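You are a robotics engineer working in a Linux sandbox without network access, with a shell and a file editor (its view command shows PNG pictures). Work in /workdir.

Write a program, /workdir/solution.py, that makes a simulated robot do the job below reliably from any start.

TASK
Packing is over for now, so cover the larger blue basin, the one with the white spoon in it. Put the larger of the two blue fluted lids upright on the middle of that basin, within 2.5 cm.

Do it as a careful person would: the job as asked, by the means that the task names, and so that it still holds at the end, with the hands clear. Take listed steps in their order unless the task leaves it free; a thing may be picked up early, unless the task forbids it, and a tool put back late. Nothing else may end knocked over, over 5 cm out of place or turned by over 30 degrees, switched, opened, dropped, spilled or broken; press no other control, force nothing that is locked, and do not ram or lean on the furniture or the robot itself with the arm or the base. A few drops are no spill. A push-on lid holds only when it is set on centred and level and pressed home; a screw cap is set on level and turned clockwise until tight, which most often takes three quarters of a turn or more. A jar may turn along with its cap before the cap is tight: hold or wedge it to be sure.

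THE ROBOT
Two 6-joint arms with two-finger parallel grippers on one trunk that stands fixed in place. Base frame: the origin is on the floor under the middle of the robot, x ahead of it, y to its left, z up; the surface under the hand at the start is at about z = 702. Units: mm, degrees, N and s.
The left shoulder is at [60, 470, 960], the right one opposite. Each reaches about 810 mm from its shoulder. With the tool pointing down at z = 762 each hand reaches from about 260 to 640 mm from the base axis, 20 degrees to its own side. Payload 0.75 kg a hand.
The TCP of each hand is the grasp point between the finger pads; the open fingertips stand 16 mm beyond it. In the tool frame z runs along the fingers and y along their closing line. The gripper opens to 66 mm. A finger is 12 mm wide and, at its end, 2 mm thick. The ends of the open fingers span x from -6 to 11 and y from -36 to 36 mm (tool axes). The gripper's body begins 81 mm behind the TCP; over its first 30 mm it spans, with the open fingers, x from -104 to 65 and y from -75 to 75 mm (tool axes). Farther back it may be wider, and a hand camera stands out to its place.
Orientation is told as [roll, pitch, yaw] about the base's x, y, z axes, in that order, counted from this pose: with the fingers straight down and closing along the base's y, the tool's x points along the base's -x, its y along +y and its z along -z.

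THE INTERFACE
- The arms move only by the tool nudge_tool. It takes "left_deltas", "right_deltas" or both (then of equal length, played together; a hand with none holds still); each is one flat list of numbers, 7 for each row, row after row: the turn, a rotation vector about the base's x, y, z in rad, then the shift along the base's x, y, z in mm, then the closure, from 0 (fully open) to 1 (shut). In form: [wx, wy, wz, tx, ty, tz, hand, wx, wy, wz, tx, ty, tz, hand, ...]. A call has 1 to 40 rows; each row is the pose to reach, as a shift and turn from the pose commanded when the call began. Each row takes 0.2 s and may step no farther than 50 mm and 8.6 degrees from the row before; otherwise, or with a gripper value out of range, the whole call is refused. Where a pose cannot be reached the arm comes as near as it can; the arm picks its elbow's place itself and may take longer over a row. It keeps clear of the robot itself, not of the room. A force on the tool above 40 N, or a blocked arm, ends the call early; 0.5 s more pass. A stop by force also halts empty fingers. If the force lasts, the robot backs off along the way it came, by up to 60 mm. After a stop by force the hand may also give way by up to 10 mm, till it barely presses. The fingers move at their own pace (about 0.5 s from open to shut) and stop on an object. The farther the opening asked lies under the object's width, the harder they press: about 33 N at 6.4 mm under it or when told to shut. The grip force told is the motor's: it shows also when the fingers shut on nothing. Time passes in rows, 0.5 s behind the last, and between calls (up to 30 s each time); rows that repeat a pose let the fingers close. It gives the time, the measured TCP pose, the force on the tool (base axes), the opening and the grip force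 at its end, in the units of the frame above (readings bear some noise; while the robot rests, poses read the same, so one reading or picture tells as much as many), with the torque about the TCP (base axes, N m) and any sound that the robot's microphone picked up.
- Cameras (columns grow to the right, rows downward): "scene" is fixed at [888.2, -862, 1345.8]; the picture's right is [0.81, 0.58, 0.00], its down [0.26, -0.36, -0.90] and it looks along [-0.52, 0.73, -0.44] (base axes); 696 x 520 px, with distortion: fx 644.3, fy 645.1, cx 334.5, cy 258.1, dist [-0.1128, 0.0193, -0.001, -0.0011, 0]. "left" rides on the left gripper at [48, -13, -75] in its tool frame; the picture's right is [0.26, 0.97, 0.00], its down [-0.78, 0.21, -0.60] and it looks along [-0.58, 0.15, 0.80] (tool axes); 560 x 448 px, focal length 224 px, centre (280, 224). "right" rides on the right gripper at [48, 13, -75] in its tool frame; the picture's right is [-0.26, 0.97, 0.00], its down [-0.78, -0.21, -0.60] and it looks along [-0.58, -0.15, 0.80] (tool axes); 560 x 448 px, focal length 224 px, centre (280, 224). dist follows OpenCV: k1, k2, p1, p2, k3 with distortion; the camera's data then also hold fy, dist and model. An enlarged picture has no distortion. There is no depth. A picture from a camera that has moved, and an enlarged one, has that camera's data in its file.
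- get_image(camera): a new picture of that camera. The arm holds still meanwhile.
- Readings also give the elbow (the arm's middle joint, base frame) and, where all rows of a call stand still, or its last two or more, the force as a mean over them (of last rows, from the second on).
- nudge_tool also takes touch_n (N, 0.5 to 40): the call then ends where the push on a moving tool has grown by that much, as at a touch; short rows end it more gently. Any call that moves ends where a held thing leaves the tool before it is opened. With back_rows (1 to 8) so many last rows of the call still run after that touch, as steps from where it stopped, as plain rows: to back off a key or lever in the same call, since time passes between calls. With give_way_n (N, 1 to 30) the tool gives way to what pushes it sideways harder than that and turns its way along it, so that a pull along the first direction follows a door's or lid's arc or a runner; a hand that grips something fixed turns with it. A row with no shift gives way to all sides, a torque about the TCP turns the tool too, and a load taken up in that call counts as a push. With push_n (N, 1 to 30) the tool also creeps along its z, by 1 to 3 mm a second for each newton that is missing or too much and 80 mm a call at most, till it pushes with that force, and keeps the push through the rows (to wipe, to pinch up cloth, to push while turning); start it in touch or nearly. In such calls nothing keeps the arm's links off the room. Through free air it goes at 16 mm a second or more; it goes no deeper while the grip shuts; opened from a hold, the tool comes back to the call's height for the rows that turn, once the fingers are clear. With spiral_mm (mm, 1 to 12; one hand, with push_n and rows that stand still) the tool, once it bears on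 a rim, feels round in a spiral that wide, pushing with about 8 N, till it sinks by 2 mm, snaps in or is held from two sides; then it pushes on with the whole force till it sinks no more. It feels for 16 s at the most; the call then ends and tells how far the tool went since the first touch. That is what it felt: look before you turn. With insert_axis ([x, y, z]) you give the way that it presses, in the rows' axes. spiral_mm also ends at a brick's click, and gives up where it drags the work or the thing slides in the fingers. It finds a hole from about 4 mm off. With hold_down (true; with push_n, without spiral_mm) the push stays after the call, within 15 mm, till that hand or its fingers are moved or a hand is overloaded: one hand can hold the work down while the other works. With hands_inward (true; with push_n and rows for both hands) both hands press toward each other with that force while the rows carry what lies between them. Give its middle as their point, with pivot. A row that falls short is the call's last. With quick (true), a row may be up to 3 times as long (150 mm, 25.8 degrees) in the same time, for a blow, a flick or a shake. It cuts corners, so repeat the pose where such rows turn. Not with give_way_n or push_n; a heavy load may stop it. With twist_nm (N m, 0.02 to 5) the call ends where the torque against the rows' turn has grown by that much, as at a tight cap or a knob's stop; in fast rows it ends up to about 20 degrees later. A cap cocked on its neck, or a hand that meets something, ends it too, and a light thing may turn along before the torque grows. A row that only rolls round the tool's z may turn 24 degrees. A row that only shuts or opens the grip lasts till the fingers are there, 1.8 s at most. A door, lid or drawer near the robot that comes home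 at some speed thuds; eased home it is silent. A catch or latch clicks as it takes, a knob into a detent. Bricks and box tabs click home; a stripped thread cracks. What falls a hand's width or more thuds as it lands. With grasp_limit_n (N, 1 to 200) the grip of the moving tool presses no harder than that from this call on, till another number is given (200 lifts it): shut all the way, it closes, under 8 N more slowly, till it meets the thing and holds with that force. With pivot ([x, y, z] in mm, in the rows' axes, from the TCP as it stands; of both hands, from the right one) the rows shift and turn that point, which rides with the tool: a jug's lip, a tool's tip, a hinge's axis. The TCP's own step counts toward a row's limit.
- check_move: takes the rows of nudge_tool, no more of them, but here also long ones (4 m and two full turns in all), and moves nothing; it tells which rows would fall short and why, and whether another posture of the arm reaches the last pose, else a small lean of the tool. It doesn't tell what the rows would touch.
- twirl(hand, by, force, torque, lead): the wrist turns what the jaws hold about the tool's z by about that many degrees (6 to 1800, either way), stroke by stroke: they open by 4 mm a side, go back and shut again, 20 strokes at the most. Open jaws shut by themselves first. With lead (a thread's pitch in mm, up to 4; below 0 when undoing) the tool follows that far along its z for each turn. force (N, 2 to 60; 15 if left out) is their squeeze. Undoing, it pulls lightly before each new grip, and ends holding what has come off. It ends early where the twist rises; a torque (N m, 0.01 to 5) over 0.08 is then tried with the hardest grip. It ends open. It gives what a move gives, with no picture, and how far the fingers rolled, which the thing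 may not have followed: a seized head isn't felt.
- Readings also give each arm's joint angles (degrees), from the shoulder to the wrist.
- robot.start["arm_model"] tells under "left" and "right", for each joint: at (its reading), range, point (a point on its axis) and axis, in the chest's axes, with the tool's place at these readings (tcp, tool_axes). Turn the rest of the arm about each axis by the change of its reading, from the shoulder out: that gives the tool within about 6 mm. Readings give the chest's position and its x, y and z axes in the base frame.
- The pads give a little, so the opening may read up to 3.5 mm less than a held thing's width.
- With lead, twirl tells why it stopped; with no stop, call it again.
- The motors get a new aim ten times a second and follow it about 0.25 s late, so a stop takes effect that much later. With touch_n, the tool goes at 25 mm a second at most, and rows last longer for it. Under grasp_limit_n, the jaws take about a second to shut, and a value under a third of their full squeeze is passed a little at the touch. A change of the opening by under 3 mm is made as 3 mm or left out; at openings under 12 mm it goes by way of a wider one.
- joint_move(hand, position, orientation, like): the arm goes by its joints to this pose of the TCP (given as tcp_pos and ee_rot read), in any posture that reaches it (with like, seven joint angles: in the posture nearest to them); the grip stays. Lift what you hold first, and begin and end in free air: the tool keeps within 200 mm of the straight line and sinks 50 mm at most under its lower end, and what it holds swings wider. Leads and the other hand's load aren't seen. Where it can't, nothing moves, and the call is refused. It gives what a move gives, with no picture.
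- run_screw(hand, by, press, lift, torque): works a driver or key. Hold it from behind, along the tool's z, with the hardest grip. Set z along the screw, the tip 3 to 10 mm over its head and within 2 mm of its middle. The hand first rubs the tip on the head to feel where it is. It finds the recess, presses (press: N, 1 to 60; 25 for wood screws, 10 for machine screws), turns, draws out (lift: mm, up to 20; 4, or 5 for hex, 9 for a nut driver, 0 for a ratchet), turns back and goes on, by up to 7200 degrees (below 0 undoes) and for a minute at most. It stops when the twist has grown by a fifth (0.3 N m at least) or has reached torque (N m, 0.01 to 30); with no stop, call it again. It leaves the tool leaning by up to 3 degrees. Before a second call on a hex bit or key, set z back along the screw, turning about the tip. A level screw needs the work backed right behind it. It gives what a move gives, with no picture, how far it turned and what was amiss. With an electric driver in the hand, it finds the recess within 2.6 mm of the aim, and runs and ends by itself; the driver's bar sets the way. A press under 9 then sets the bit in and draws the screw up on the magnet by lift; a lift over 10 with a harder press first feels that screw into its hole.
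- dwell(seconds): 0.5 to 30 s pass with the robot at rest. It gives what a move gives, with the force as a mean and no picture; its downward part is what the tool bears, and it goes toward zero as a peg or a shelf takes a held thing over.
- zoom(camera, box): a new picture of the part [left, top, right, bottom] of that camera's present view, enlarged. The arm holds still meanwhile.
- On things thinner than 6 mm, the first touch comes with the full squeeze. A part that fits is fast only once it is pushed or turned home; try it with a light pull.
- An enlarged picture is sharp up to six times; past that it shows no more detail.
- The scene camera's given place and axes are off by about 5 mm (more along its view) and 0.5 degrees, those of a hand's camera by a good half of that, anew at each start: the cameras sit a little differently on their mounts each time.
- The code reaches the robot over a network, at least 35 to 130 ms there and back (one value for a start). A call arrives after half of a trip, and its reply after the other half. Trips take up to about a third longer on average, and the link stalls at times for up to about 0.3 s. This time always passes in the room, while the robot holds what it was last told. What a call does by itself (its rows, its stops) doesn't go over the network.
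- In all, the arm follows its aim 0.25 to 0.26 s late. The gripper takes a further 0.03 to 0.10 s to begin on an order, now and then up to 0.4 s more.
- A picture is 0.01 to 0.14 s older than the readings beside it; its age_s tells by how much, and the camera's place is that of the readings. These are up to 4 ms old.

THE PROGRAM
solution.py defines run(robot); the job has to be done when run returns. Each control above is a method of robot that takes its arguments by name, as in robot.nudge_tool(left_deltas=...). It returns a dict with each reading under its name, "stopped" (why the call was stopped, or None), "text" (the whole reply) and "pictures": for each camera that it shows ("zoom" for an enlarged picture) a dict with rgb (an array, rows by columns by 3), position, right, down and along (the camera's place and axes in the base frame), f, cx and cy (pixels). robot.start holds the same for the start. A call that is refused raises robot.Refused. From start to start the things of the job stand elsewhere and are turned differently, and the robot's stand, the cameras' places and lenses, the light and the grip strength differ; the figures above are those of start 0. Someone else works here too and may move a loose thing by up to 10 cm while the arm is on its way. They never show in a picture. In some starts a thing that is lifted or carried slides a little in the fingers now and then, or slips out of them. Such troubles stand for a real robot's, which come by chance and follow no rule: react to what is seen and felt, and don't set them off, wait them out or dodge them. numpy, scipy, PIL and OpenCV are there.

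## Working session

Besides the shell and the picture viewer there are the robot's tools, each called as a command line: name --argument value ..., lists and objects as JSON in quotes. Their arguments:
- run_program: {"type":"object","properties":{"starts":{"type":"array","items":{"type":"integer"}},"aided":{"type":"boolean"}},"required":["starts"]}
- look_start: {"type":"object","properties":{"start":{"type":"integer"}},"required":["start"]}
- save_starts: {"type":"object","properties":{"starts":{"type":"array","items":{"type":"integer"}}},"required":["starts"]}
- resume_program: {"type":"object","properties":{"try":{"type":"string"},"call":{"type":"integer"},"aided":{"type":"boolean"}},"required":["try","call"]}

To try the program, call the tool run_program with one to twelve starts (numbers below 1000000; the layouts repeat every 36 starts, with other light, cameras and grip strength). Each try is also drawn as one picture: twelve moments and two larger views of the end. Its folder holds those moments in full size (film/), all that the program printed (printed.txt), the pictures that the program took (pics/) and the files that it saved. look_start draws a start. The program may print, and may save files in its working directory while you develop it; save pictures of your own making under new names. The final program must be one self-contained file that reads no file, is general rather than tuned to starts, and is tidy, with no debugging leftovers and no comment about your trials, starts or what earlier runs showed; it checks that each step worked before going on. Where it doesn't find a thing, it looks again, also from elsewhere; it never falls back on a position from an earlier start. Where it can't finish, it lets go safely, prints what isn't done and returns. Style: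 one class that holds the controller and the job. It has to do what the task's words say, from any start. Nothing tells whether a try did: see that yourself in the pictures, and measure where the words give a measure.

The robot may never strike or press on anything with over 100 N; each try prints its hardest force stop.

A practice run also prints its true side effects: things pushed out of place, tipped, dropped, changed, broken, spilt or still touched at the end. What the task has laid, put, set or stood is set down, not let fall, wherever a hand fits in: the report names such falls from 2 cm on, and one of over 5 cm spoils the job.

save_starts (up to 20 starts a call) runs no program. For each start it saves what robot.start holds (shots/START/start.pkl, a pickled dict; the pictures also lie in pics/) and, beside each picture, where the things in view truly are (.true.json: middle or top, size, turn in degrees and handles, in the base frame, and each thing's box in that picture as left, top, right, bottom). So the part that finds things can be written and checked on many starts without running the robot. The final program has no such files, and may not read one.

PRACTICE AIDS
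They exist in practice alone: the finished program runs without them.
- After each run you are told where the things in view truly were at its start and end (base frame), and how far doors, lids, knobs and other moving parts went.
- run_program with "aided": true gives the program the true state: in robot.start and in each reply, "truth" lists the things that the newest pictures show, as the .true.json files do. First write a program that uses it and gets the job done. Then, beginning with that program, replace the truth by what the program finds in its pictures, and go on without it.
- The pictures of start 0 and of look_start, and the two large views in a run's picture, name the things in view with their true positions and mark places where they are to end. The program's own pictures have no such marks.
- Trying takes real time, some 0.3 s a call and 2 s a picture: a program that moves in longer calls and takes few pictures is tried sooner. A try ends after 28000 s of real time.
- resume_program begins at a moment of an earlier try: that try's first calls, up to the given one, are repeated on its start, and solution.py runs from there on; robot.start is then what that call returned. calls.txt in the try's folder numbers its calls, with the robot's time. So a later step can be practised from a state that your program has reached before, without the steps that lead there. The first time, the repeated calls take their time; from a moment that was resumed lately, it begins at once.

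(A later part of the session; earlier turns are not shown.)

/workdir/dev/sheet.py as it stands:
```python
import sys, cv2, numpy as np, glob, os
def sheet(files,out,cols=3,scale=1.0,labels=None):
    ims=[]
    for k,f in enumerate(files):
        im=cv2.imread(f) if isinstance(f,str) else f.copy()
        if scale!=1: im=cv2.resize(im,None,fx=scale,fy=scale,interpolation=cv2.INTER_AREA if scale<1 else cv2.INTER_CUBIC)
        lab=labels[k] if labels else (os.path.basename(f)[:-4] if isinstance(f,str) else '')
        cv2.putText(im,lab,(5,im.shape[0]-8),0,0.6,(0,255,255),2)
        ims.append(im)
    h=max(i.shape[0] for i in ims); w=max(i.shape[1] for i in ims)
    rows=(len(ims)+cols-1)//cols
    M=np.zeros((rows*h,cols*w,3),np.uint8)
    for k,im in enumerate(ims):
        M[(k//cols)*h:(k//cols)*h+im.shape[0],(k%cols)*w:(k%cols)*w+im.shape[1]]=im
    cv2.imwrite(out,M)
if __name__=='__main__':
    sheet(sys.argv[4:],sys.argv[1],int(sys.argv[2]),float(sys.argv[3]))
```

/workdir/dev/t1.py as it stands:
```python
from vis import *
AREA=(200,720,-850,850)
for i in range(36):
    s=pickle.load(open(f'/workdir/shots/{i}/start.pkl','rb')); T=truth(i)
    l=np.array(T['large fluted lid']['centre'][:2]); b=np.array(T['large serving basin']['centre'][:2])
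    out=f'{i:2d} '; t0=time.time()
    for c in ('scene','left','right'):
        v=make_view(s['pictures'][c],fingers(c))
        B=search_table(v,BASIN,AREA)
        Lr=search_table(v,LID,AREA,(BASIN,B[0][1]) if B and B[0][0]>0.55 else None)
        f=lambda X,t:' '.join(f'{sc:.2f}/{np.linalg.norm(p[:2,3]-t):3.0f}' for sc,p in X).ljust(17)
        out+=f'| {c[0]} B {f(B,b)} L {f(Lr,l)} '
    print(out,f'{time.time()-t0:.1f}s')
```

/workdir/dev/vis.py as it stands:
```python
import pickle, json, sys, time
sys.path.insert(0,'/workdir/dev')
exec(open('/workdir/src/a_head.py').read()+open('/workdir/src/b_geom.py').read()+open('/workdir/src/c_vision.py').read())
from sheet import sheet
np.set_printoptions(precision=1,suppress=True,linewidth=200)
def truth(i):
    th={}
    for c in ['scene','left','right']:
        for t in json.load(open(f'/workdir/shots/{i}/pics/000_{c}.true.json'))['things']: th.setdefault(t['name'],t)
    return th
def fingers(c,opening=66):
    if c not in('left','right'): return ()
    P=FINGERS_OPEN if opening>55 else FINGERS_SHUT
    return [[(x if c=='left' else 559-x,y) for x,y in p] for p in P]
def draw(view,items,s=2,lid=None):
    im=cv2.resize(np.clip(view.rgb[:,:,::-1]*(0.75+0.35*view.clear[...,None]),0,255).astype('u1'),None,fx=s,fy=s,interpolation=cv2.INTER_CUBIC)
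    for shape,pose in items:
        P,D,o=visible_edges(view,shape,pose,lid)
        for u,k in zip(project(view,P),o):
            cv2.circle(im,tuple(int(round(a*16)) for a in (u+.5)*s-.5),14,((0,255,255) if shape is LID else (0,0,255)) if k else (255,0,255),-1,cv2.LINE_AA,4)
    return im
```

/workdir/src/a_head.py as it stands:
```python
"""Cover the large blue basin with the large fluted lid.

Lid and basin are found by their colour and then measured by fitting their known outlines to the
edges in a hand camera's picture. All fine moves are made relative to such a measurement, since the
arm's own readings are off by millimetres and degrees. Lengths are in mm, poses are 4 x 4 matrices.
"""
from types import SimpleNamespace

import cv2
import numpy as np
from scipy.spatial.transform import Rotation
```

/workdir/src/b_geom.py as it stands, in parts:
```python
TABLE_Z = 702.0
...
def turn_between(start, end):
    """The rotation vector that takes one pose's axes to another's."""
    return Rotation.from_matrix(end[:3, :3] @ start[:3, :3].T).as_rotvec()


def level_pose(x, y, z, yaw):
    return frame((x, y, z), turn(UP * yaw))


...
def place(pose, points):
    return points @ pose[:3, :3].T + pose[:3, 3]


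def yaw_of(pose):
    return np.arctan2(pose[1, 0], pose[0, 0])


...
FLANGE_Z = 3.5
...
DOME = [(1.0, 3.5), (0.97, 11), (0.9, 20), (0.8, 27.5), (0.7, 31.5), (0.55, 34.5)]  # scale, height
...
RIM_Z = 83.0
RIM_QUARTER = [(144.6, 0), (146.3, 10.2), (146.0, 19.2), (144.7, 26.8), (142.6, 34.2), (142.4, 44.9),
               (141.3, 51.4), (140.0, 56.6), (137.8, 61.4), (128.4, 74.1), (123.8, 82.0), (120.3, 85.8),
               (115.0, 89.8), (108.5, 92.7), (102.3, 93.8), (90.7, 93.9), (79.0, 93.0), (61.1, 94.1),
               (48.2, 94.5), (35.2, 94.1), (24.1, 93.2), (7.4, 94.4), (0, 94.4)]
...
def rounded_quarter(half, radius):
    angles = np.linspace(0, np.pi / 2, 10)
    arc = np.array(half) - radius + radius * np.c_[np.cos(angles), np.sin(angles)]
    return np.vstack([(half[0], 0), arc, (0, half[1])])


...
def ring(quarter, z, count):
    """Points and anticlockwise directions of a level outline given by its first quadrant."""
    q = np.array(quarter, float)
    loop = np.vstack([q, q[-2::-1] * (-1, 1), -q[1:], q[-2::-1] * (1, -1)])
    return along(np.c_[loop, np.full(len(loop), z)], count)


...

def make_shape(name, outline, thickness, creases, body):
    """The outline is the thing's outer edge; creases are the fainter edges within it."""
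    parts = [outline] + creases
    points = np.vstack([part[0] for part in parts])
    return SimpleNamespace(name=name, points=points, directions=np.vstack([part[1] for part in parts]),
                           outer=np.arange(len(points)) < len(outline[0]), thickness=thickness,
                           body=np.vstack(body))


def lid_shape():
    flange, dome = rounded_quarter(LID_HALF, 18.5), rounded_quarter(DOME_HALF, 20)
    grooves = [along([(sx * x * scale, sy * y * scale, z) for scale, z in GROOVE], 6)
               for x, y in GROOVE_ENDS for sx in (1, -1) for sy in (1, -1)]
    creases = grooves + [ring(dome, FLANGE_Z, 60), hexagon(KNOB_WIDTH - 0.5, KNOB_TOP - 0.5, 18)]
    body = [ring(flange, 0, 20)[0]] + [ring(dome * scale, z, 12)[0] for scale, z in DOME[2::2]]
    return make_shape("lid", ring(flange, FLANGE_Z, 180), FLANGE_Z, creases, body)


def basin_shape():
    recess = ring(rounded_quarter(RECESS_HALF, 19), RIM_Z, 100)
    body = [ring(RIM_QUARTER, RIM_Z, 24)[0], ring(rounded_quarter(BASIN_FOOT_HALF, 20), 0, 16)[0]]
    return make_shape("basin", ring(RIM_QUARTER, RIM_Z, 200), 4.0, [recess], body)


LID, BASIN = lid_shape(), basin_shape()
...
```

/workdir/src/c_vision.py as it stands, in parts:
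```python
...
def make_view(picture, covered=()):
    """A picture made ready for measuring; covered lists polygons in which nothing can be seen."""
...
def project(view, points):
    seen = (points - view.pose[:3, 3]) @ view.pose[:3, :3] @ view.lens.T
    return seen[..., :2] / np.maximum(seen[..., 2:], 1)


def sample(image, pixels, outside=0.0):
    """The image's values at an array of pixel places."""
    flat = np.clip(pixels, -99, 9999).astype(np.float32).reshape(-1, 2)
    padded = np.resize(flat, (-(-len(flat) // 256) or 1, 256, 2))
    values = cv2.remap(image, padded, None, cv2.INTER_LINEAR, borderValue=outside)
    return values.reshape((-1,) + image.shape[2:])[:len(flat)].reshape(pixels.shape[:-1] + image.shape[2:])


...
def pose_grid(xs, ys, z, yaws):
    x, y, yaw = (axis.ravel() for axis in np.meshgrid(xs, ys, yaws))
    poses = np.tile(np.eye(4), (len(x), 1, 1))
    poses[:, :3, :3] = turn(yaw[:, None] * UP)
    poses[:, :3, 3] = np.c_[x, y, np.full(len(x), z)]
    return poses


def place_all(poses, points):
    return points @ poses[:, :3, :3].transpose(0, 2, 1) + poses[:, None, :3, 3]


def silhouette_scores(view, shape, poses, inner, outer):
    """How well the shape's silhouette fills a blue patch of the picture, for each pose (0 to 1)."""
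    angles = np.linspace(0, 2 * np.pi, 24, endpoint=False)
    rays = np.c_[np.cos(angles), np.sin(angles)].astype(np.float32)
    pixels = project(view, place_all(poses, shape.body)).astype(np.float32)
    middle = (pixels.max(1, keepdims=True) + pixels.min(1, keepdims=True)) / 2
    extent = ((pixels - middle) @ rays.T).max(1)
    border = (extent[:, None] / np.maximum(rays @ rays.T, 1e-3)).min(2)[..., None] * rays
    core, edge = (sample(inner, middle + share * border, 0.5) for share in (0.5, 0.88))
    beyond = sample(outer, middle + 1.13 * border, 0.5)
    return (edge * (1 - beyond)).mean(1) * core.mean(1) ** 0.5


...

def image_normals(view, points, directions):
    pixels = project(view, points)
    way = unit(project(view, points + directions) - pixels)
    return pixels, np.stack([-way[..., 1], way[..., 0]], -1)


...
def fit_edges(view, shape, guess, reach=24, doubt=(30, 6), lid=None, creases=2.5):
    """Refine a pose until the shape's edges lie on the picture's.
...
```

View /workdir/dev/m0.png

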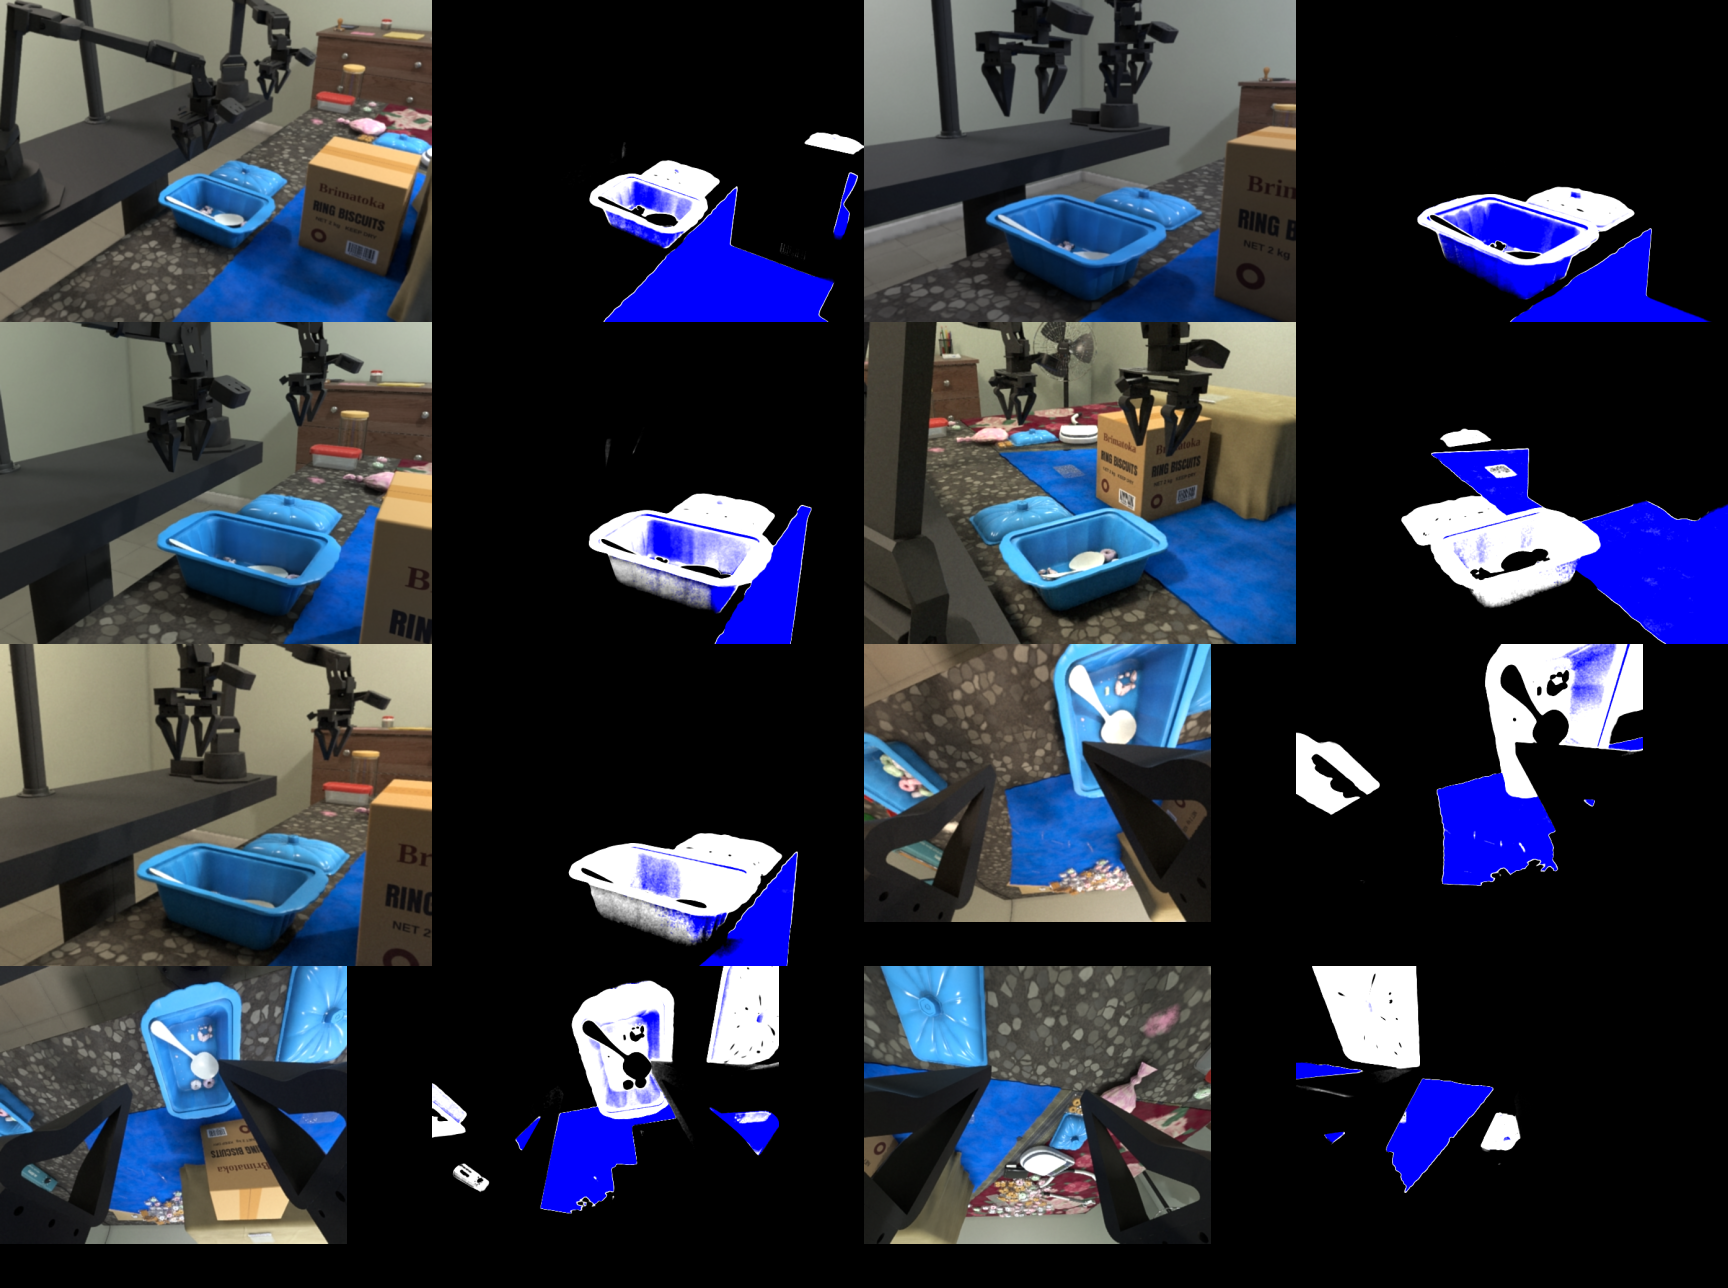

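```bash
cd /workdir && python3 - <<'E'
p='src/c_vision.py'; s=open(p).read()
a=s.index('def silhouette_scores'); b=s.index('def image_normals')
s=s[:a]+'''def silhouette_scores(view, shape, poses, filling, plastic):
    """How well the shape fills a blue patch of the picture, for each pose (0 to 1)."""
    angles = np.linspace(0, 2 * np.pi, 24, endpoint=False)
    rays = np.c_[np.cos(angles), np.sin(angles)].astype(np.float32)
    pixels = project(view, place_all(poses, shape.body)).astype(np.float32)
    middle = (pixels.max(1, keepdims=True) + pixels.min(1, keepdims=True)) / 2
    extent = ((pixels - middle) @ rays.T).max(1)
    border = (extent[:, None] / np.maximum(rays @ rays.T, 1e-3)).min(2)[..., None] * rays
    edge, beyond = sample(filling, middle + 0.88 * border, 0.5), sample(plastic, middle + 1.12 * border, 0.5)
    face = sample(plastic, project(view, place_all(poses, shape.face)), 0.5)
    return (edge * (1 - beyond)).mean(1) * face.mean(1)


def search_table(view, shape, area, other=None, count=2):
    """The likeliest level poses of the shape on the table, as (score, pose), the best first.

    area is (x from, x to, y from, y to); other is (shape, pose) of a thing to be disregarded.
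    """
    red, _, blue = view.rgb.transpose(2, 0, 1)
    known = view.clear * ~((red > 80) & (blue < 0.6 * red))  # cardboard may stand in the way
    if other is not None:
        hull = cv2.convexHull(project(view, place(other[1], other[0].body)).clip(-9999, 9999).astype(np.int32))
        cv2.fillConvexPoly(known, hull, 0)
    plastic, filling = (cv2.blur(mask * known + 0.5 * (1 - known), (5, 5))
                        for mask in (view.plastic, view.plastic if shape is LID else view.blue))
    poses = pose_grid(np.arange(area[0], area[1], 14), np.arange(area[2], area[3], 14), TABLE_Z,
                      np.radians(np.arange(-90, 90, 12)))
    spots = sample(plastic, project(view, place_all(poses, shape.face[::4])), 0.5)
    poses = poses[(spots.mean(1) > 0.55)]
    scores = silhouette_scores(view, shape, poses, filling, plastic) if len(poses) else np.zeros(0)
    found = []
    while len(found) < count and scores.any():
        best = poses[scores.argmax()]
        steps = np.arange(-12, 13, 3)
        near = pose_grid(best[0, 3] + steps, best[1, 3] + steps, TABLE_Z, yaw_of(best) + np.radians(steps))
        finer = silhouette_scores(view, shape, near, filling, plastic)
        found.append((finer.max(), near[finer.argmax()]))
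        scores[np.linalg.norm(poses[:, :2, 3] - best[:2, 3], axis=1) < 100] = 0
    return sorted(found, key=lambda entry: -entry[0])


'''+s[b:]
open(p,'w').write(s)
p='src/b_geom.py'; s=open(p).read()
s=s.replace('''def make_shape(name, outline, thickness, creases, body):
    """The outline is the thing's outer edge; creases are the fainter edges within it."""''','''def make_shape(name, outline, thickness, creases, body, face):
    """The outline is the thing's outer edge and creases are the fainter edges within it.

    The points of body span its bulk, those of face lie on its well lit upper side.
    """''')
s=s.replace("body=np.vstack(body))","body=np.vstack(body), face=np.vstack(face))")
s=s.replace('''    return make_shape("lid", ring(flange, FLANGE_Z, 180), FLANGE_Z, creases, body)''','''    face = [ring(dome * scale, z, 16)[0] for scale, z in (DOME[1], DOME[-1])]
    return make_shape("lid", ring(flange, FLANGE_Z, 180), FLANGE_Z, creases, body, face)''')
s=s.replace('''    return make_shape("basin", ring(RIM_QUARTER, RIM_Z, 200), 4.0, [recess], body)''','''    face = [ring(rounded_quarter((131, 87), 35), RIM_Z, 32)[0]]
    return make_shape("basin", ring(RIM_QUARTER, RIM_Z, 200), 4.0, [recess], body, face)''')
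open(p,'w').write(s)
E
cd dev && python3 t1.py
```

```text
 0 | s B 0.69/ 13 0.50/140 L 0.60/ 21 0.41/661 | l B 0.25/163 0.22/ 82 L 0.58/ 43 0.28/ 62 | r B 0.50/  9 0.35/104 L 0.43/351 0.34/307  2.3s
 1 | s B 0.93/ 12 0.48/106 L 0.95/ 11 0.34/891 | l B 0.32/150 0.23/ 38 L 0.76/ 33 0.35/274 | r B 0.33/ 71 0.24/170 L 0.36/300 0.25/222  1.7s
 2 | s B 0.80/ 25 0.36/593 L 0.98/ 16 0.28/ 86 | l B 0.23/114 0.21/339 L 0.73/ 43 0.27/500 | r B 0.64/ 15 0.24/183 L 0.25/ 38 0.20/419  1.5s
 3 | s B 0.43/ 13 0.29/530 L 0.92/  6 0.32/462 | l B 0.24/323 0.24/377 L 0.73/ 14 0.25/ 97 | r B 0.89/  7 0.27/101 L 0.39/  5 0.33/1061  2.1s
 4 | s B 0.63/  7 0.43/102 L 0.62/ 13 0.26/ 81 | l B 0.34/227 0.27/ 19 L 0.93/ 18 0.34/360 | r B 0.55/  3 0.35/ 99 L 0.32/967 0.21/1041  1.6s
 5 | s B 0.93/ 10 0.41/529 L 0.93/  1 0.41/1013 | l B 0.24/ 33 0.22/294 L 0.87/ 17 0.31/377 | r B 0.80/ 13 0.39/ 82 L 0.30/ 66 0.21/971  1.5s
 6 | s B 0.83/ 25 0.49/111 L 0.94/ 21 0.22/486 | l B 0.36/193 0.28/ 94 L 0.85/ 14 0.37/348 | r B 0.53/ 14 0.29/ 96 L 0.46/268 0.43/ 19  2.6s
 7 | s B 0.69/ 65 0.38/ 76 L 0.49/187 0.26/ 49 | l B 0.36/177 0.23/ 35 L 0.80/  3 0.24/203 | r B 0.69/  6 0.37/113 L 0.48/ 39 0.34/289  1.8s
 8 | s B 0.57/ 31 0.49/123 L 0.56/  3 0.22/ 87 | l B 0.26/252 0.22/641 L 0.62/  5 0.25/401 | r B 0.66/ 16 0.31/159 L 0.26/439 0.25/ 59  1.3s
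 9 | s B 0.86/ 15 0.41/ 82 L 0.81/  8 0.36/1163 | l B 0.26/739 0.22/277 L 0.54/ 30 0.35/485 | r B 0.76/ 12 0.24/151 L 0.26/ 34 0.25/386  1.2s
10 | s B 0.97/ 11 0.34/415 L 0.95/ 10 0.44/980 | l B 0.42/215 0.26/ 22 L 0.88/  9 0.31/326 | r B 0.75/ 25 0.34/ 95 L 0.40/890 0.37/ 66  2.2s
11 | s B 0.88/ 22 0.49/ 99 L 0.97/ 16 0.21/450 | l B 0.32/214 0.21/ 36 L 0.54/ 26 0.28/267 | r B 0.50/ 18 0.32/533 L 0.39/242 0.38/773  1.8s
12 | s B 0.79/ 34 0.31/236 L 0.92/ 19 0.33/ 80 | l B 0.36/198 0.25/171 L 0.72/ 18 0.30/ 79 | r B 0.44/ 73 0.39/ 39 L 0.50/ 45 0.45/237  2.0s
13 | s B 0.85/ 11 0.46/ 90 L 0.78/ 10 0.25/105 | l B 0.30/518 0.27/207 L 0.50/ 21 0.32/ 93 | r B 0.79/ 15 0.31/ 98 L 0.35/ 29 0.30/961  2.1s
14 | s B 0.66/ 29 0.42/121 L 0.87/ 14 0.30/1084 | l B 0.26/636 0.24/172 L 0.59/ 61 0.35/486 | r B 0.56/  8 0.24/107 L 0.30/311 0.23/114  1.9s
15 | s B 0.85/ 17 0.49/109 L 0.94/ 15 0.19/478 | l B 0.30/150 0.22/ 39 L 0.71/ 17 0.27/ 84 | r B 0.77/ 12 0.35/ 93 L 0.43/ 57 0.23/264  2.0s
16 | s B 0.80/ 19 0.39/153 L 0.71/ 28 0.29/ 94 | l B 0.39/ 62 0.27/ 63 L 0.82/ 39 0.45/390 | r B 0.50/ 37 0.32/118 L 0.49/462 0.36/367  1.7s
17 | s B 0.82/ 20 0.43/101 L 0.93/ 14 0.34/1132 | l B 0.27/684 0.23/217 L 0.55/ 35 0.32/452 | r B 0.74/ 17 0.26/136 L 0.32/ 10 0.23/ 92  1.7s
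18 | s B 0.88/ 21 0.30/376 L 0.79/  9 0.32/1185 | l B 0.38/168 0.30/ 26 L 0.74/ 16 0.40/249 | r B 0.56/  5 0.25/ 92 L 0.30/144 0.27/290  1.6s
19 | s B 0.98/  5 0.40/ 90 L 0.92/  2 0.37/593 | l B 0.26/ 61 0.22/213 L 0.63/ 32 0.29/470 | r B 0.78/ 18 0.24/150 L 0.28/ 32 0.19/119  1.1s
20 | s B 0.45/ 37 0.42/279 L 0.51/  2 0.41/549 | l B 0.21/1068 0.14/1152 L 0.28/833 0.11/961 | r B 0.66/  7 0.31/111 L 0.46/ 27 0.28/306  2.1s
21 | s B 0.76/ 22 0.57/133 L 0.63/ 27 0.32/807 | l B 0.28/221 0.19/ 50 L 0.65/ 12 0.23/294 | r B 0.36/ 91 0.27/561 L 0.43/240 0.35/867  1.4s
22 | s B 0.38/ 25 0.31/219 L 0.97/ 21 0.32/ 76 | l B 0.37/173 0.35/108 L 0.65/  7 0.40/274 | r B 0.31/107 0.27/ 16 L 0.40/241 0.23/ 69  1.5s
23 | s B 0.80/ 13 0.43/123 L 0.64/ 18 0.22/ 75 | l B 0.28/194 0.21/269 L 0.69/ 23 0.24/349 | r B 0.76/ 23 0.36/113 L 0.45/ 53 0.33/906  1.7s
24 | s B 0.82/ 20 0.46/ 95 L 0.98/ 12 0.30/ 92 | l B 0.26/227 0.24/ 84 L 0.54/  9 0.31/382 | r B 0.61/ 14 0.27/113 L 0.27/ 73 0.22/135  1.6s
25 | s B 0.94/ 15 0.44/ 74 L 0.98/ 10 0.23/ 90 | l B 0.27/254 0.26/707 L 0.62/ 12 0.33/511 | r B 0.47/  3 0.31/109 L 0.40/367 0.32/307  1.4s
26 | s B 0.63/ 60 0.42/110 L 0.33/181 0.33/188 | l B 0.33/260 0.24/ 29 L 0.78/ 18 0.30/348 | r B 0.78/ 30 0.28/178 L 0.37/ 65 0.34/997  1.6s
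27 | s B 0.50/185 0.46/ 11 L 0.94/ 12 0.26/109 | l B 0.24/249 0.23/679 L 0.35/ 13 0.25/555 | r B 0.58/  7 0.32/127 L 0.35/ 53 0.25/ 54  1.5s
28 | s B 0.80/ 24 0.33/506 L 0.92/ 16 0.34/1151 | l B 0.45/564 0.29/440 L 0.25/277 0.23/ 68 | r B 0.66/ 23 0.28/363 L 0.33/ 33 0.24/1153  1.5s
29 | s B 0.64/ 61 0.41/143 L 0.47/239 0.36/ 18 | l B 0.22/268 0.21/341 L 0.50/ 47 0.22/ 70 | r B 0.78/ 11 0.30/136 L 0.41/ 18 0.23/ 88  1.3s
30 | s B 0.41/ 20 0.30/235 L 0.97/ 11 0.41/411 | l B 0.38/155 0.29/ 39 L 0.81/ 10 0.39/236 | r B 0.48/  1 0.35/ 88 L 0.45/279 0.43/244  2.1s
31 | s B 0.87/ 17 0.55/114 L 0.67/ 23 0.19/162 | l B 0.34/170 0.28/ 18 L 0.84/ 30 0.38/259 | r B 0.58/ 17 0.30/504 L 0.48/760 0.26/ 33  1.6s
32 | s B 0.81/  6 0.47/110 L 0.70/  2 0.22/ 99 | l B 0.30/189 0.23/ 23 L 0.66/ 20 0.30/101 | r B 0.37/ 14 0.28/518 L 0.45/777 0.39/232  1.4s
33 | s B 0.38/198 0.37/ 30 L 0.60/ 36 0.30/235 | l B 0.25/663 0.20/263 L 0.53/ 46 0.35/434 | r B 0.59/ 10 0.31/100 L 0.18/343 0.17/ 62  1.1s
34 | s B 0.48/  7 0.34/260 L 0.98/  5 0.41/442 | l B 0.35/206 0.32/ 68 L 0.94/ 36 0.41/271 | r B 0.45/ 83 0.38/ 26 L 0.49/256 0.34/107  1.6s
35 | s B 0.84/ 13 0.41/111 L 0.82/  5 0.41/1037 | l B 0.27/328 0.24/ 18 L 0.93/  4 0.27/439 | r B 0.87/  7 0.35/112 L 0.39/ 35 0.31/1050  1.4s
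```

```bash
cd /workdir/dev && cat > t3.py <<'E'
from vis import *
L=pickle.load(open('../runs/003_start0/log.pkl','rb'))
out=[];lab=[]
def show(p): return f'{p[:3,3]} yaw {np.degrees(yaw_of(p)):.1f} tilt {np.degrees(turn_between(level_pose(0,0,0,yaw_of(p)),p))[:2]}'
for k,c,shape,g in [(6,'right',BASIN,(390,-127)),(9,'right',BASIN,(390,-127)),(13,'right',BASIN,(390,-127)),(17,'right',BASIN,(390,-127)),(3,'left',LID,(329,133)),(20,'left',LID,(329,133)),(24,'left',LID,(329,133)),(27,'left',LID,(329,133)),(31,'left',LID,(329,133))]:
    v=make_view(L[k][1]['pictures'][c],fingers(c))
    t0=time.time()
    C=search_table(v,shape,(g[0]-120,g[0]+120,g[1]-120,g[1]+120))
    t1=time.time()
    if not C: print(k,'none'); continue
    r=fit_edges(v,shape,C[0][1])
    print(k,shape.name,f'{C[0][0]:.2f}',C[0][1][:2,3],'->',show(r.pose),f'share {r.share:.2f} n {r.count} sp {r.spread:.2f} in {r.inner:.2f}',f'{t1-t0:.2f} {time.time()-t1:.2f}', [t['centre'] for t in L[k][1].get('truth',[]) if t['name'] in('large fluted lid',)])
    out.append(draw(v,[(shape,r.pose)],s=1.15)); lab.append(str(k))
sheet(out,'m0.png',3,1,lab)
E
python3 t3.py
```

```text
6 basin 0.56 [ 399. -141.] -> [ 394.6 -140.3  706.2] yaw -0.9 tilt [-1.9 -0.2] share 1.00 n 118 sp 1.74 in 0.98 0.13 0.04 [[329.0, 133.0, 726.0]]
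9 basin 0.87 [ 388. -141.] -> [ 393.5 -142.   706.1] yaw -0.7 tilt [-2.1 -0.4] share 0.99 n 179 sp 0.59 in 0.99 0.10 0.07 [[329.0, 133.0, 726.0]]
13 basin 0.58 [ 379. -132.] -> [ 384.7 -142.6  700.6] yaw 0.5 tilt [-5.7  0.2] share 0.81 n 109 sp 1.33 in 0.26 0.08 0.06 [[329.0, 133.0, 726.0]]
17 basin 0.33 [424. -99.] -> [432.4 -82.3 727.2] yaw -93.4 tilt [5.8 2.2] share 0.49 n 46 sp 14.64 in 0.13 0.06 0.05 [[329.0, 133.0, 726.0]]
3 lid 0.70 [335. 122.] -> [331.5 121.3 698. ] yaw -2.2 tilt [-1.5 -1.1] share 1.00 n 124 sp 1.02 in 0.67 0.14 0.07 [[329.0, 133.0, 726.0]]
20 lid 0.95 [326. 119.] -> [329.5 120.4 699. ] yaw -2.2 tilt [-1.6 -0.7] share 0.99 n 178 sp 0.49 in 0.66 0.10 0.09 [[329.0, 133.0, 726.0]]
24 lid 0.77 [332. 119.] -> [328.  124.2 698.2] yaw -2.1 tilt [-1.7 -0.7] share 0.98 n 129 sp 0.29 in 0.68 0.11 0.05 [[329.0, 133.0, 726.0]]
27 lid 0.67 [343.  72.] -> [345.4  70.6 699.9] yaw 0.5 tilt [-1.7 -0.2] share 1.00 n 87 sp 0.40 in 0.52 0.07 0.04 [[348.0, 78.0, 726.0]]
31 lid 0.66 [343.  72.] -> [344.8  71.1 699.9] yaw 0.6 tilt [-1.9 -0.7] share 0.99 n 80 sp 0.32 in 0.55 0.08 0.04 [[348.0, 78.0, 726.0]]
```

View /workdir/dev/m0.png

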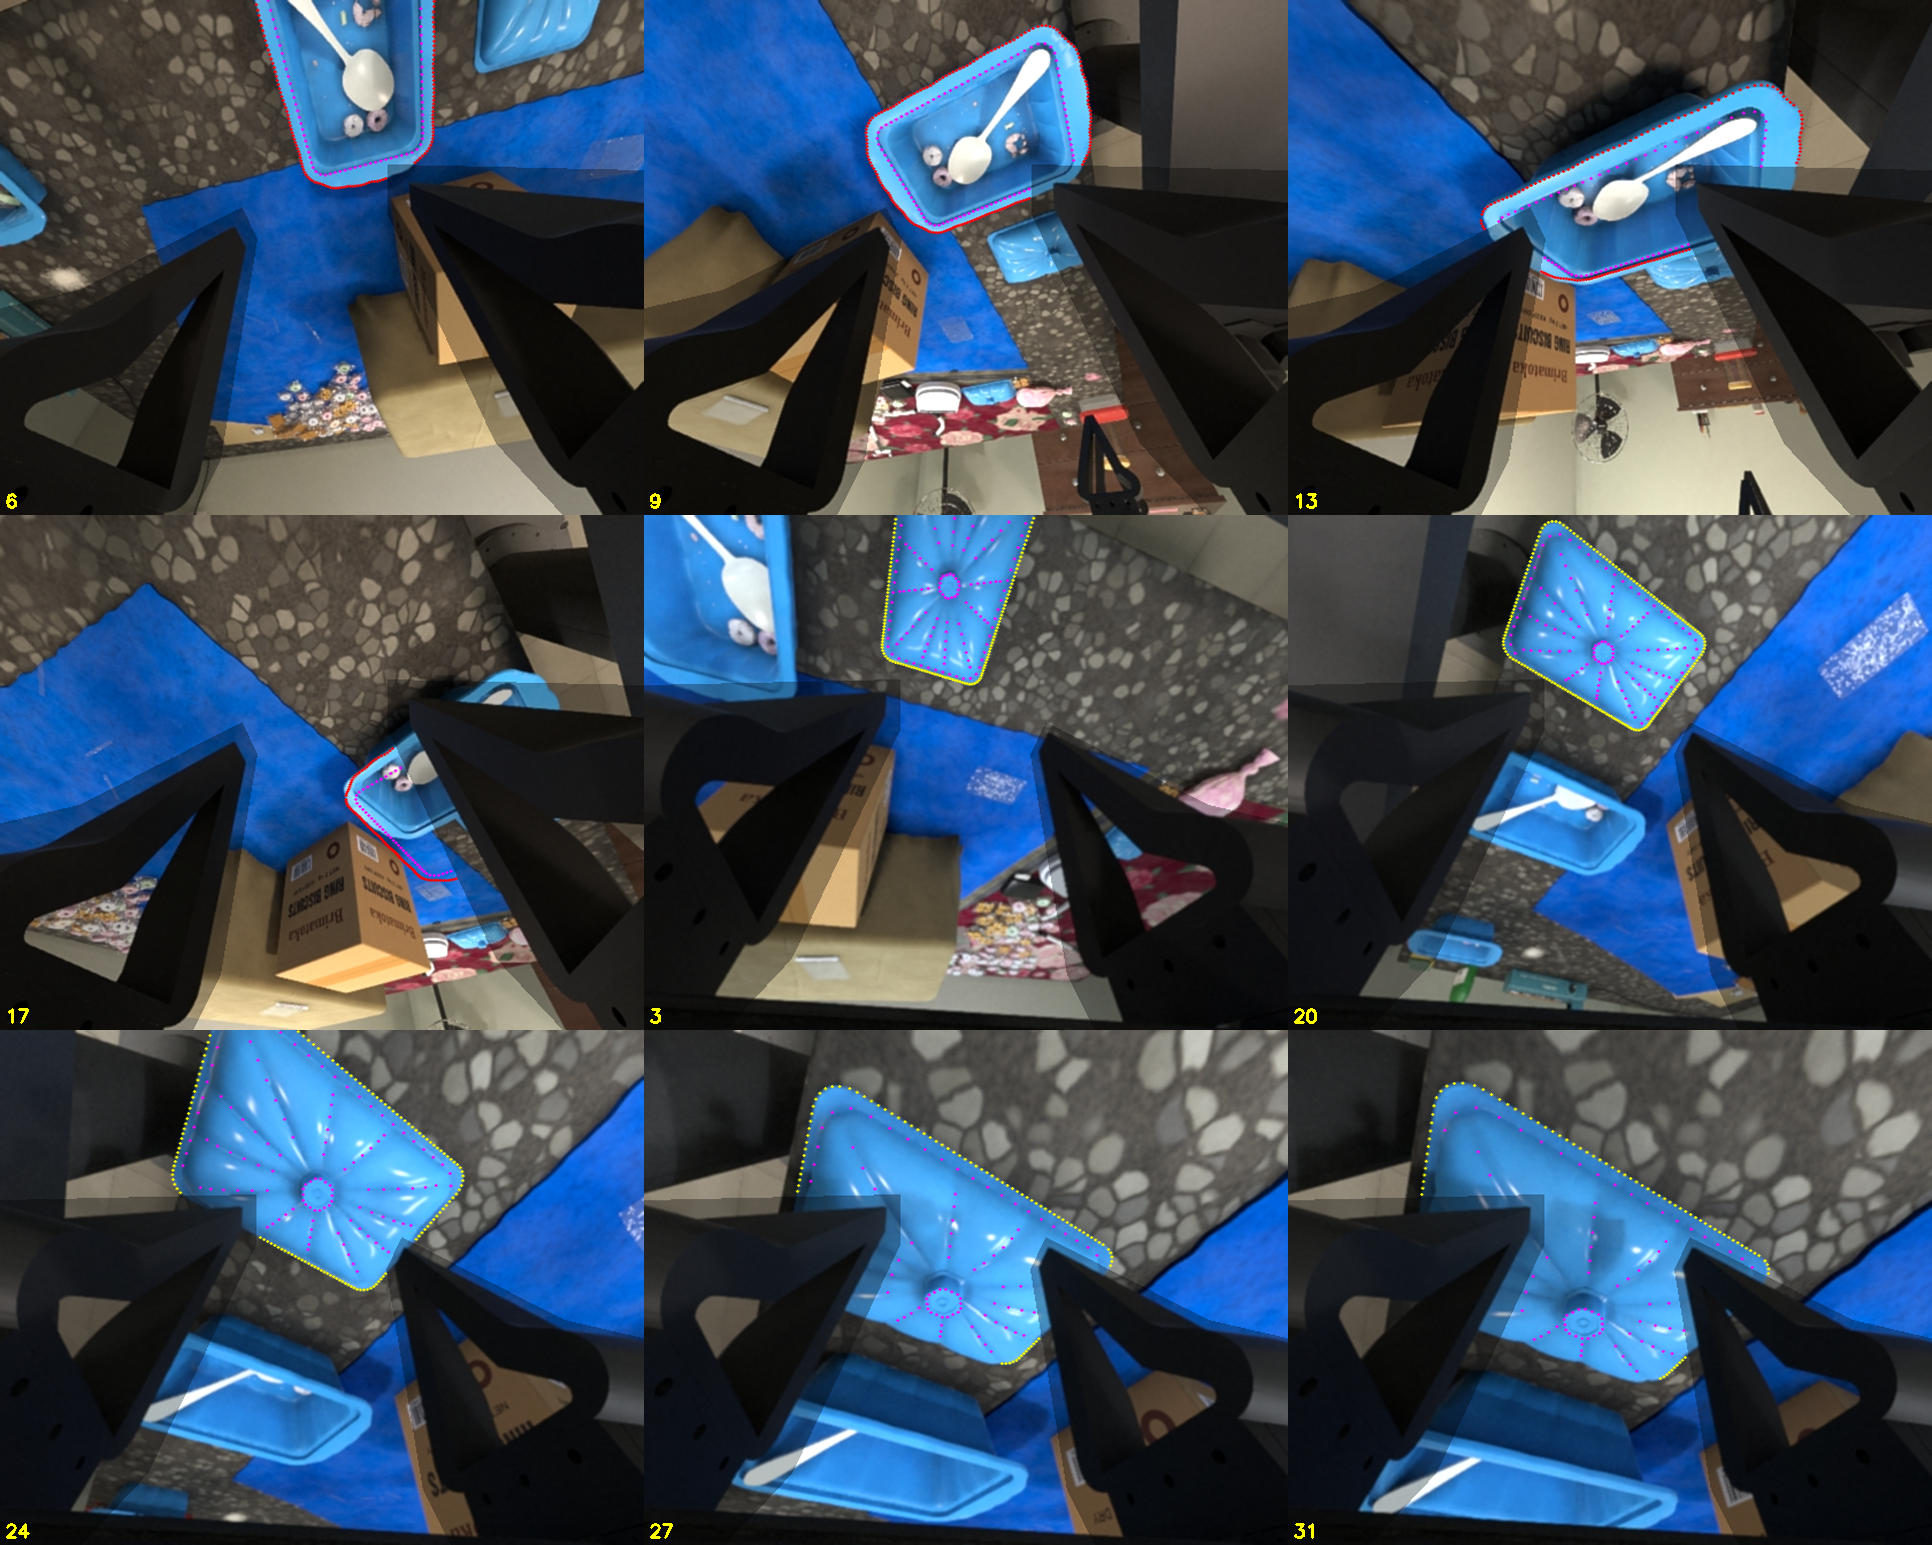

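```bash
cd /workdir/dev && python3 - <<'E'
from vis import *
s=pickle.load(open('/workdir/shots/0/start.pkl','rb'))
print(s['arm_model']); print([k for k in s])
for i in range(36):
    s=pickle.load(open(f'/workdir/shots/{i}/start.pkl','rb')); T=truth(i)
    l=np.array(T['large fluted lid']['centre'][:2]); b=np.array(T['large serving basin']['centre'][:2])
    c=T.get('taped biscuit carton',{}).get('centre')
    d=lambda p,sy:int(np.hypot(p[0]-60,p[1]-sy))
    print(i,l,b,c,'L',d(l,470),d(b,470),'R',d(l,-470),d(b,-470),np.array(s['left_tcp_pos']),np.array(s['right_tcp_pos']))
E
```

```text
{'left': {'at': [41.56, 12.02, 0.0, 87.89, -0.02, 80.76, 41.5], 'range': [[-175.0, 175.0], [-104.0, 70.0], [0.0, 0.0], [2.0, 178.0], [-175.0, 175.0], [-105.0, 126.0], [-175.0, 175.0]], 'point': [[60.0, 470.0, -48.0], [60.0, 470.0, 0.0], [60.0, 470.0, 0.0], [150.3, 389.9, 281.0], [297.8, 259.2, 246.6], [371.5, 193.9, 229.4], [370.6, 194.7, 124.6]], 'axis': [[0.0, 0.0, -1.0], [0.6634, 0.7483, 0.0], [0.0, 0.0, 0.0], [0.6634, 0.7483, 0.0], [-0.7371, 0.6535, 0.1721], [0.6634, 0.7483, 0.0004], [0.0085, -0.008, 0.9999]], 'slides': [False, False, False, False, False, False, False], 'tcp': [369.9, 195.5, 29.7], 'tool_axes': [[-1.0, 0.0002, 0.0077], [0.0002, 1.0, 0.008], [-0.0077, 0.008, -0.9999]]}, 'right': {'at': [42.33, 16.58, 0.0, 90.45, -0.06, 73.71, 42.21], 'range': [[-175.0, 175.0], [-104.0, 70.0], [0.0, 0.0], [2.0, 178.0], [-175.0, 175.0], [-105.0, 126.0], [-175.0, 175.0]], 'point': [[60.0, -470.0, -48.1], [60.0, -470.0, 0.0], [60.0, -470.0, 0.0], [165.5, -373.9, 270.5], [306.8, -245.1, 212.0], [377.5, -180.7, 182.7], [376.6, -181.7, 77.9]], 'axis': [[0.0, 0.0, 1.0], [-0.6734, 0.7392, 0.0], [0.0, 0.0, 0.0], [-0.6734, 0.7392, 0.0], [0.7068, 0.6439, -0.2929], [-0.6737, 0.739, -0.001], [-0.0089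, -0.0094, -0.9999]], 'slides': [False, False, False, False, False, False, False], 'tcp': [375.8, -182.6, -17.1], 'tool_axes': [[-1.0, -0.0016, 0.0081], [-0.0017, 1.0, -0.0094], [-0.0081, -0.0094, -0.9999]]}}
['stopped', 'text', 'clock', 'left_tcp_pos', 'left_ee_rot', 'left_wrist_force', 'left_torque', 'left_opening', 'left_grasp_force', 'left_joint angles', 'left_elbow', 'right_tcp_pos', 'right_ee_rot', 'right_wrist_force', 'right_torque', 'right_opening', 'right_grasp_force', 'right_joint angles', 'right_elbow', 'chest position', 'chest axes', 'pictures', 'arm_model']
0 [329. 133.] [ 390. -127.] [706.0, 11.0, 822.0] L 431 682 R 660 475 [369.9 195.4 989.8] [ 375.9 -182.8  942.9]
1 [320.  70.] [ 390. -157.] [706.0, 11.0, 822.0] L 477 708 R 599 454 [345.8  74.2 973.8] [ 429.3 -270.8  945.8]
2 [315. 283.] [ 337. -120.] [706.0, -39.0, 822.0] L 316 651 R 795 446 [ 340.8  242.7 1042.5] [ 342.1  -90.4 1020.7]
3 [336. 272.] [ 340. -157.] [656.0, 11.0, 822.0] L 339 686 R 791 419 [359.9 212.8 960.9] [ 277.8  -82.9 1044.7]
4 [369. 165.] [ 440. -153.] [756.0, 11.0, 822.0] L 434 729 R 706 494 [332.7 120.3 987.8] [ 405.  -213.9  980.3]
5 [306. 196.] [ 390. -163.] [706.0, 11.0, 822.0] L 368 713 R 709 450 [330.3 128.2 992. ] [341.3 -92.8 990. ]
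6 [368.  19.] [ 390. -201.] [706.0, -39.0, 822.0] L 546 747 R 577 425 [ 349.5   57.6 1015.8] [ 351.7 -225.3  969.5]
7 [424. 198.] [440. -18.] [756.0, -39.0, 822.0] L 454 618 R 760 590 [ 394.7  259.8 1011.3] [349.4 -53.3 994.5]
8 [344. 390.] [390.  54.] [706.0, -39.0, 822.0] L 295 530 R 905 619 [368.2 401.3 947.7] [287.9  25.6 912.5]
9 [350. 316.] [390.  -8.] [706.0, -39.0, 822.0] L 328 580 R 837 567 [362.7 450.4 988.8] [288.  -24.2 958.7]
10 [320. 140.] [ 390. -142.] None L 420 695 R 663 465 [ 321.6  148.3 1029.7] [ 319.2 -153.  1026.9]
11 [305. -81.] [ 390. -321.] [706.0, -89.0, 822.0] L 603 857 R 459 362 [355.1  -4.6 986.8] [ 355.6 -418.4 1021.5]
12 [403. 128.] [374. -70.] None L 484 624 R 689 508 [358.3 214.6 950.3] [340.6 -96.9 999.5]
13 [373. 171.] [ 408. -120.] [756.0, -39.0, 822.0] L 432 684 R 713 493 [387.8 155.9 975.3] [ 326.1 -136.8 1017.2]
14 [363. 284.] [390.  79.] [706.0, -39.0, 822.0] L 355 511 R 812 640 [384.5 449.5 985.1] [289.1   3.9 912.9]
15 [337. -17.] [ 390. -251.] [706.0, -89.0, 822.0] L 560 792 R 530 396 [353.7 -11.8 963.1] [ 311.5 -318.4 1011.3]
16 [434. 368.] [440.  -5.] None L 387 608 R 917 600 [ 332.7  296.8 1038.4] [288.7  10.5 912.2]
17 [364. 285.] [390.  19.] [706.0, -39.0, 822.0] L 355 558 R 813 589 [366.7 447.  959. ] [288.5  10.5 958.5]
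18 [372. 320.] [390. 105.] [706.0, 11.0, 822.0] L 346 492 R 849 662 [253.  363.7 978.1] [285.9  38.9 912.9]
19 [347. 277.] [ 390. -137.] [706.0, 11.0, 822.0] L 345 690 R 800 468 [ 362.4  209.1 1043.8] [286.4 -41.8 955.6]
20 [427. -81.] [ 440. -305.] None L 662 863 R 534 414 [401.1 586.2 925. ] [ 297.9 -371.1  988.6]
21 [381.  81.] [ 390. -194.] [706.0, 11.0, 822.0] L 504 741 R 637 430 [395.9 133.4 950.4] [ 446.1 -299.9  992.5]
22 [308.  42.] [ 340. -159.] [656.0, -39.0, 822.0] L 494 688 R 568 418 [ 350.1   52.6 1008. ] [ 421.9 -228.2  948.2]
23 [389.  73.] [ 440. -179.] [756.0, 11.0, 822.0] L 515 752 R 634 478 [396.3 133.6 965.9] [ 394.8 -239.1 1013.6]
24 [334. 291.] [390. -41.] [706.0, 11.0, 822.0] L 327 608 R 808 541 [ 399.6  305.2 1020.1] [353.2   7.5 952. ]
25 [294. 330.] [340.  30.] [656.0, -39.0, 822.0] L 272 521 R 833 573 [ 314.8  466.3 1044.4] [353.8   5.8 953.9]
26 [370. 234.] [440. -89.] None L 389 675 R 769 538 [369.1 273.7 994.8] [ 337.6 -103.7 1033. ]
27 [323. 281.] [340.  60.] [656.0, 11.0, 822.0] L 323 496 R 795 599 [375.4 439.7 965.6] [284.8  48.5 941.6]
28 [453. 306.] [ 426. -120.] None L 425 694 R 869 506 [ 393.5  331.6 1039.2] [ 281.3  -72.  1034.4]
29 [366. 276.] [390. -59.] [706.0, -39.0, 822.0] L 362 623 R 806 527 [417.6 368.  942.2] [288.2 -22.6 968.6]
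30 [342. -77.] [ 390. -290.] [706.0, -39.0, 822.0] L 615 828 R 483 375 [288.3 -26.7 975. ] [ 335.5 -340.1  970.8]
31 [364. -67.] [ 390. -293.] None L 617 831 R 504 374 [ 290.     3.6 1043.8] [ 291.1 -390.6  983.5]
32 [366. -43.] [ 440. -265.] [756.0, 11.0, 822.0] L 597 827 R 525 431 [354.1  -2.8 962.1] [ 364.4 -398.8  941.9]
33 [272. 405.] [340.  64.] [656.0, -39.0, 822.0] L 221 493 R 900 602 [317.8 478.1 968.2] [289.3  10.7 979.8]
34 [355.  68.] [ 390. -189.] [706.0, -39.0, 822.0] L 498 737 R 613 433 [ 344.    83.5 1041.5] [ 408.2 -278.6 1017.7]
35 [390. 229.] [ 440. -177.] None L 408 750 R 772 479 [ 354.4  222.6 1041.7] [ 325.9 -137.8 1033.3]
```

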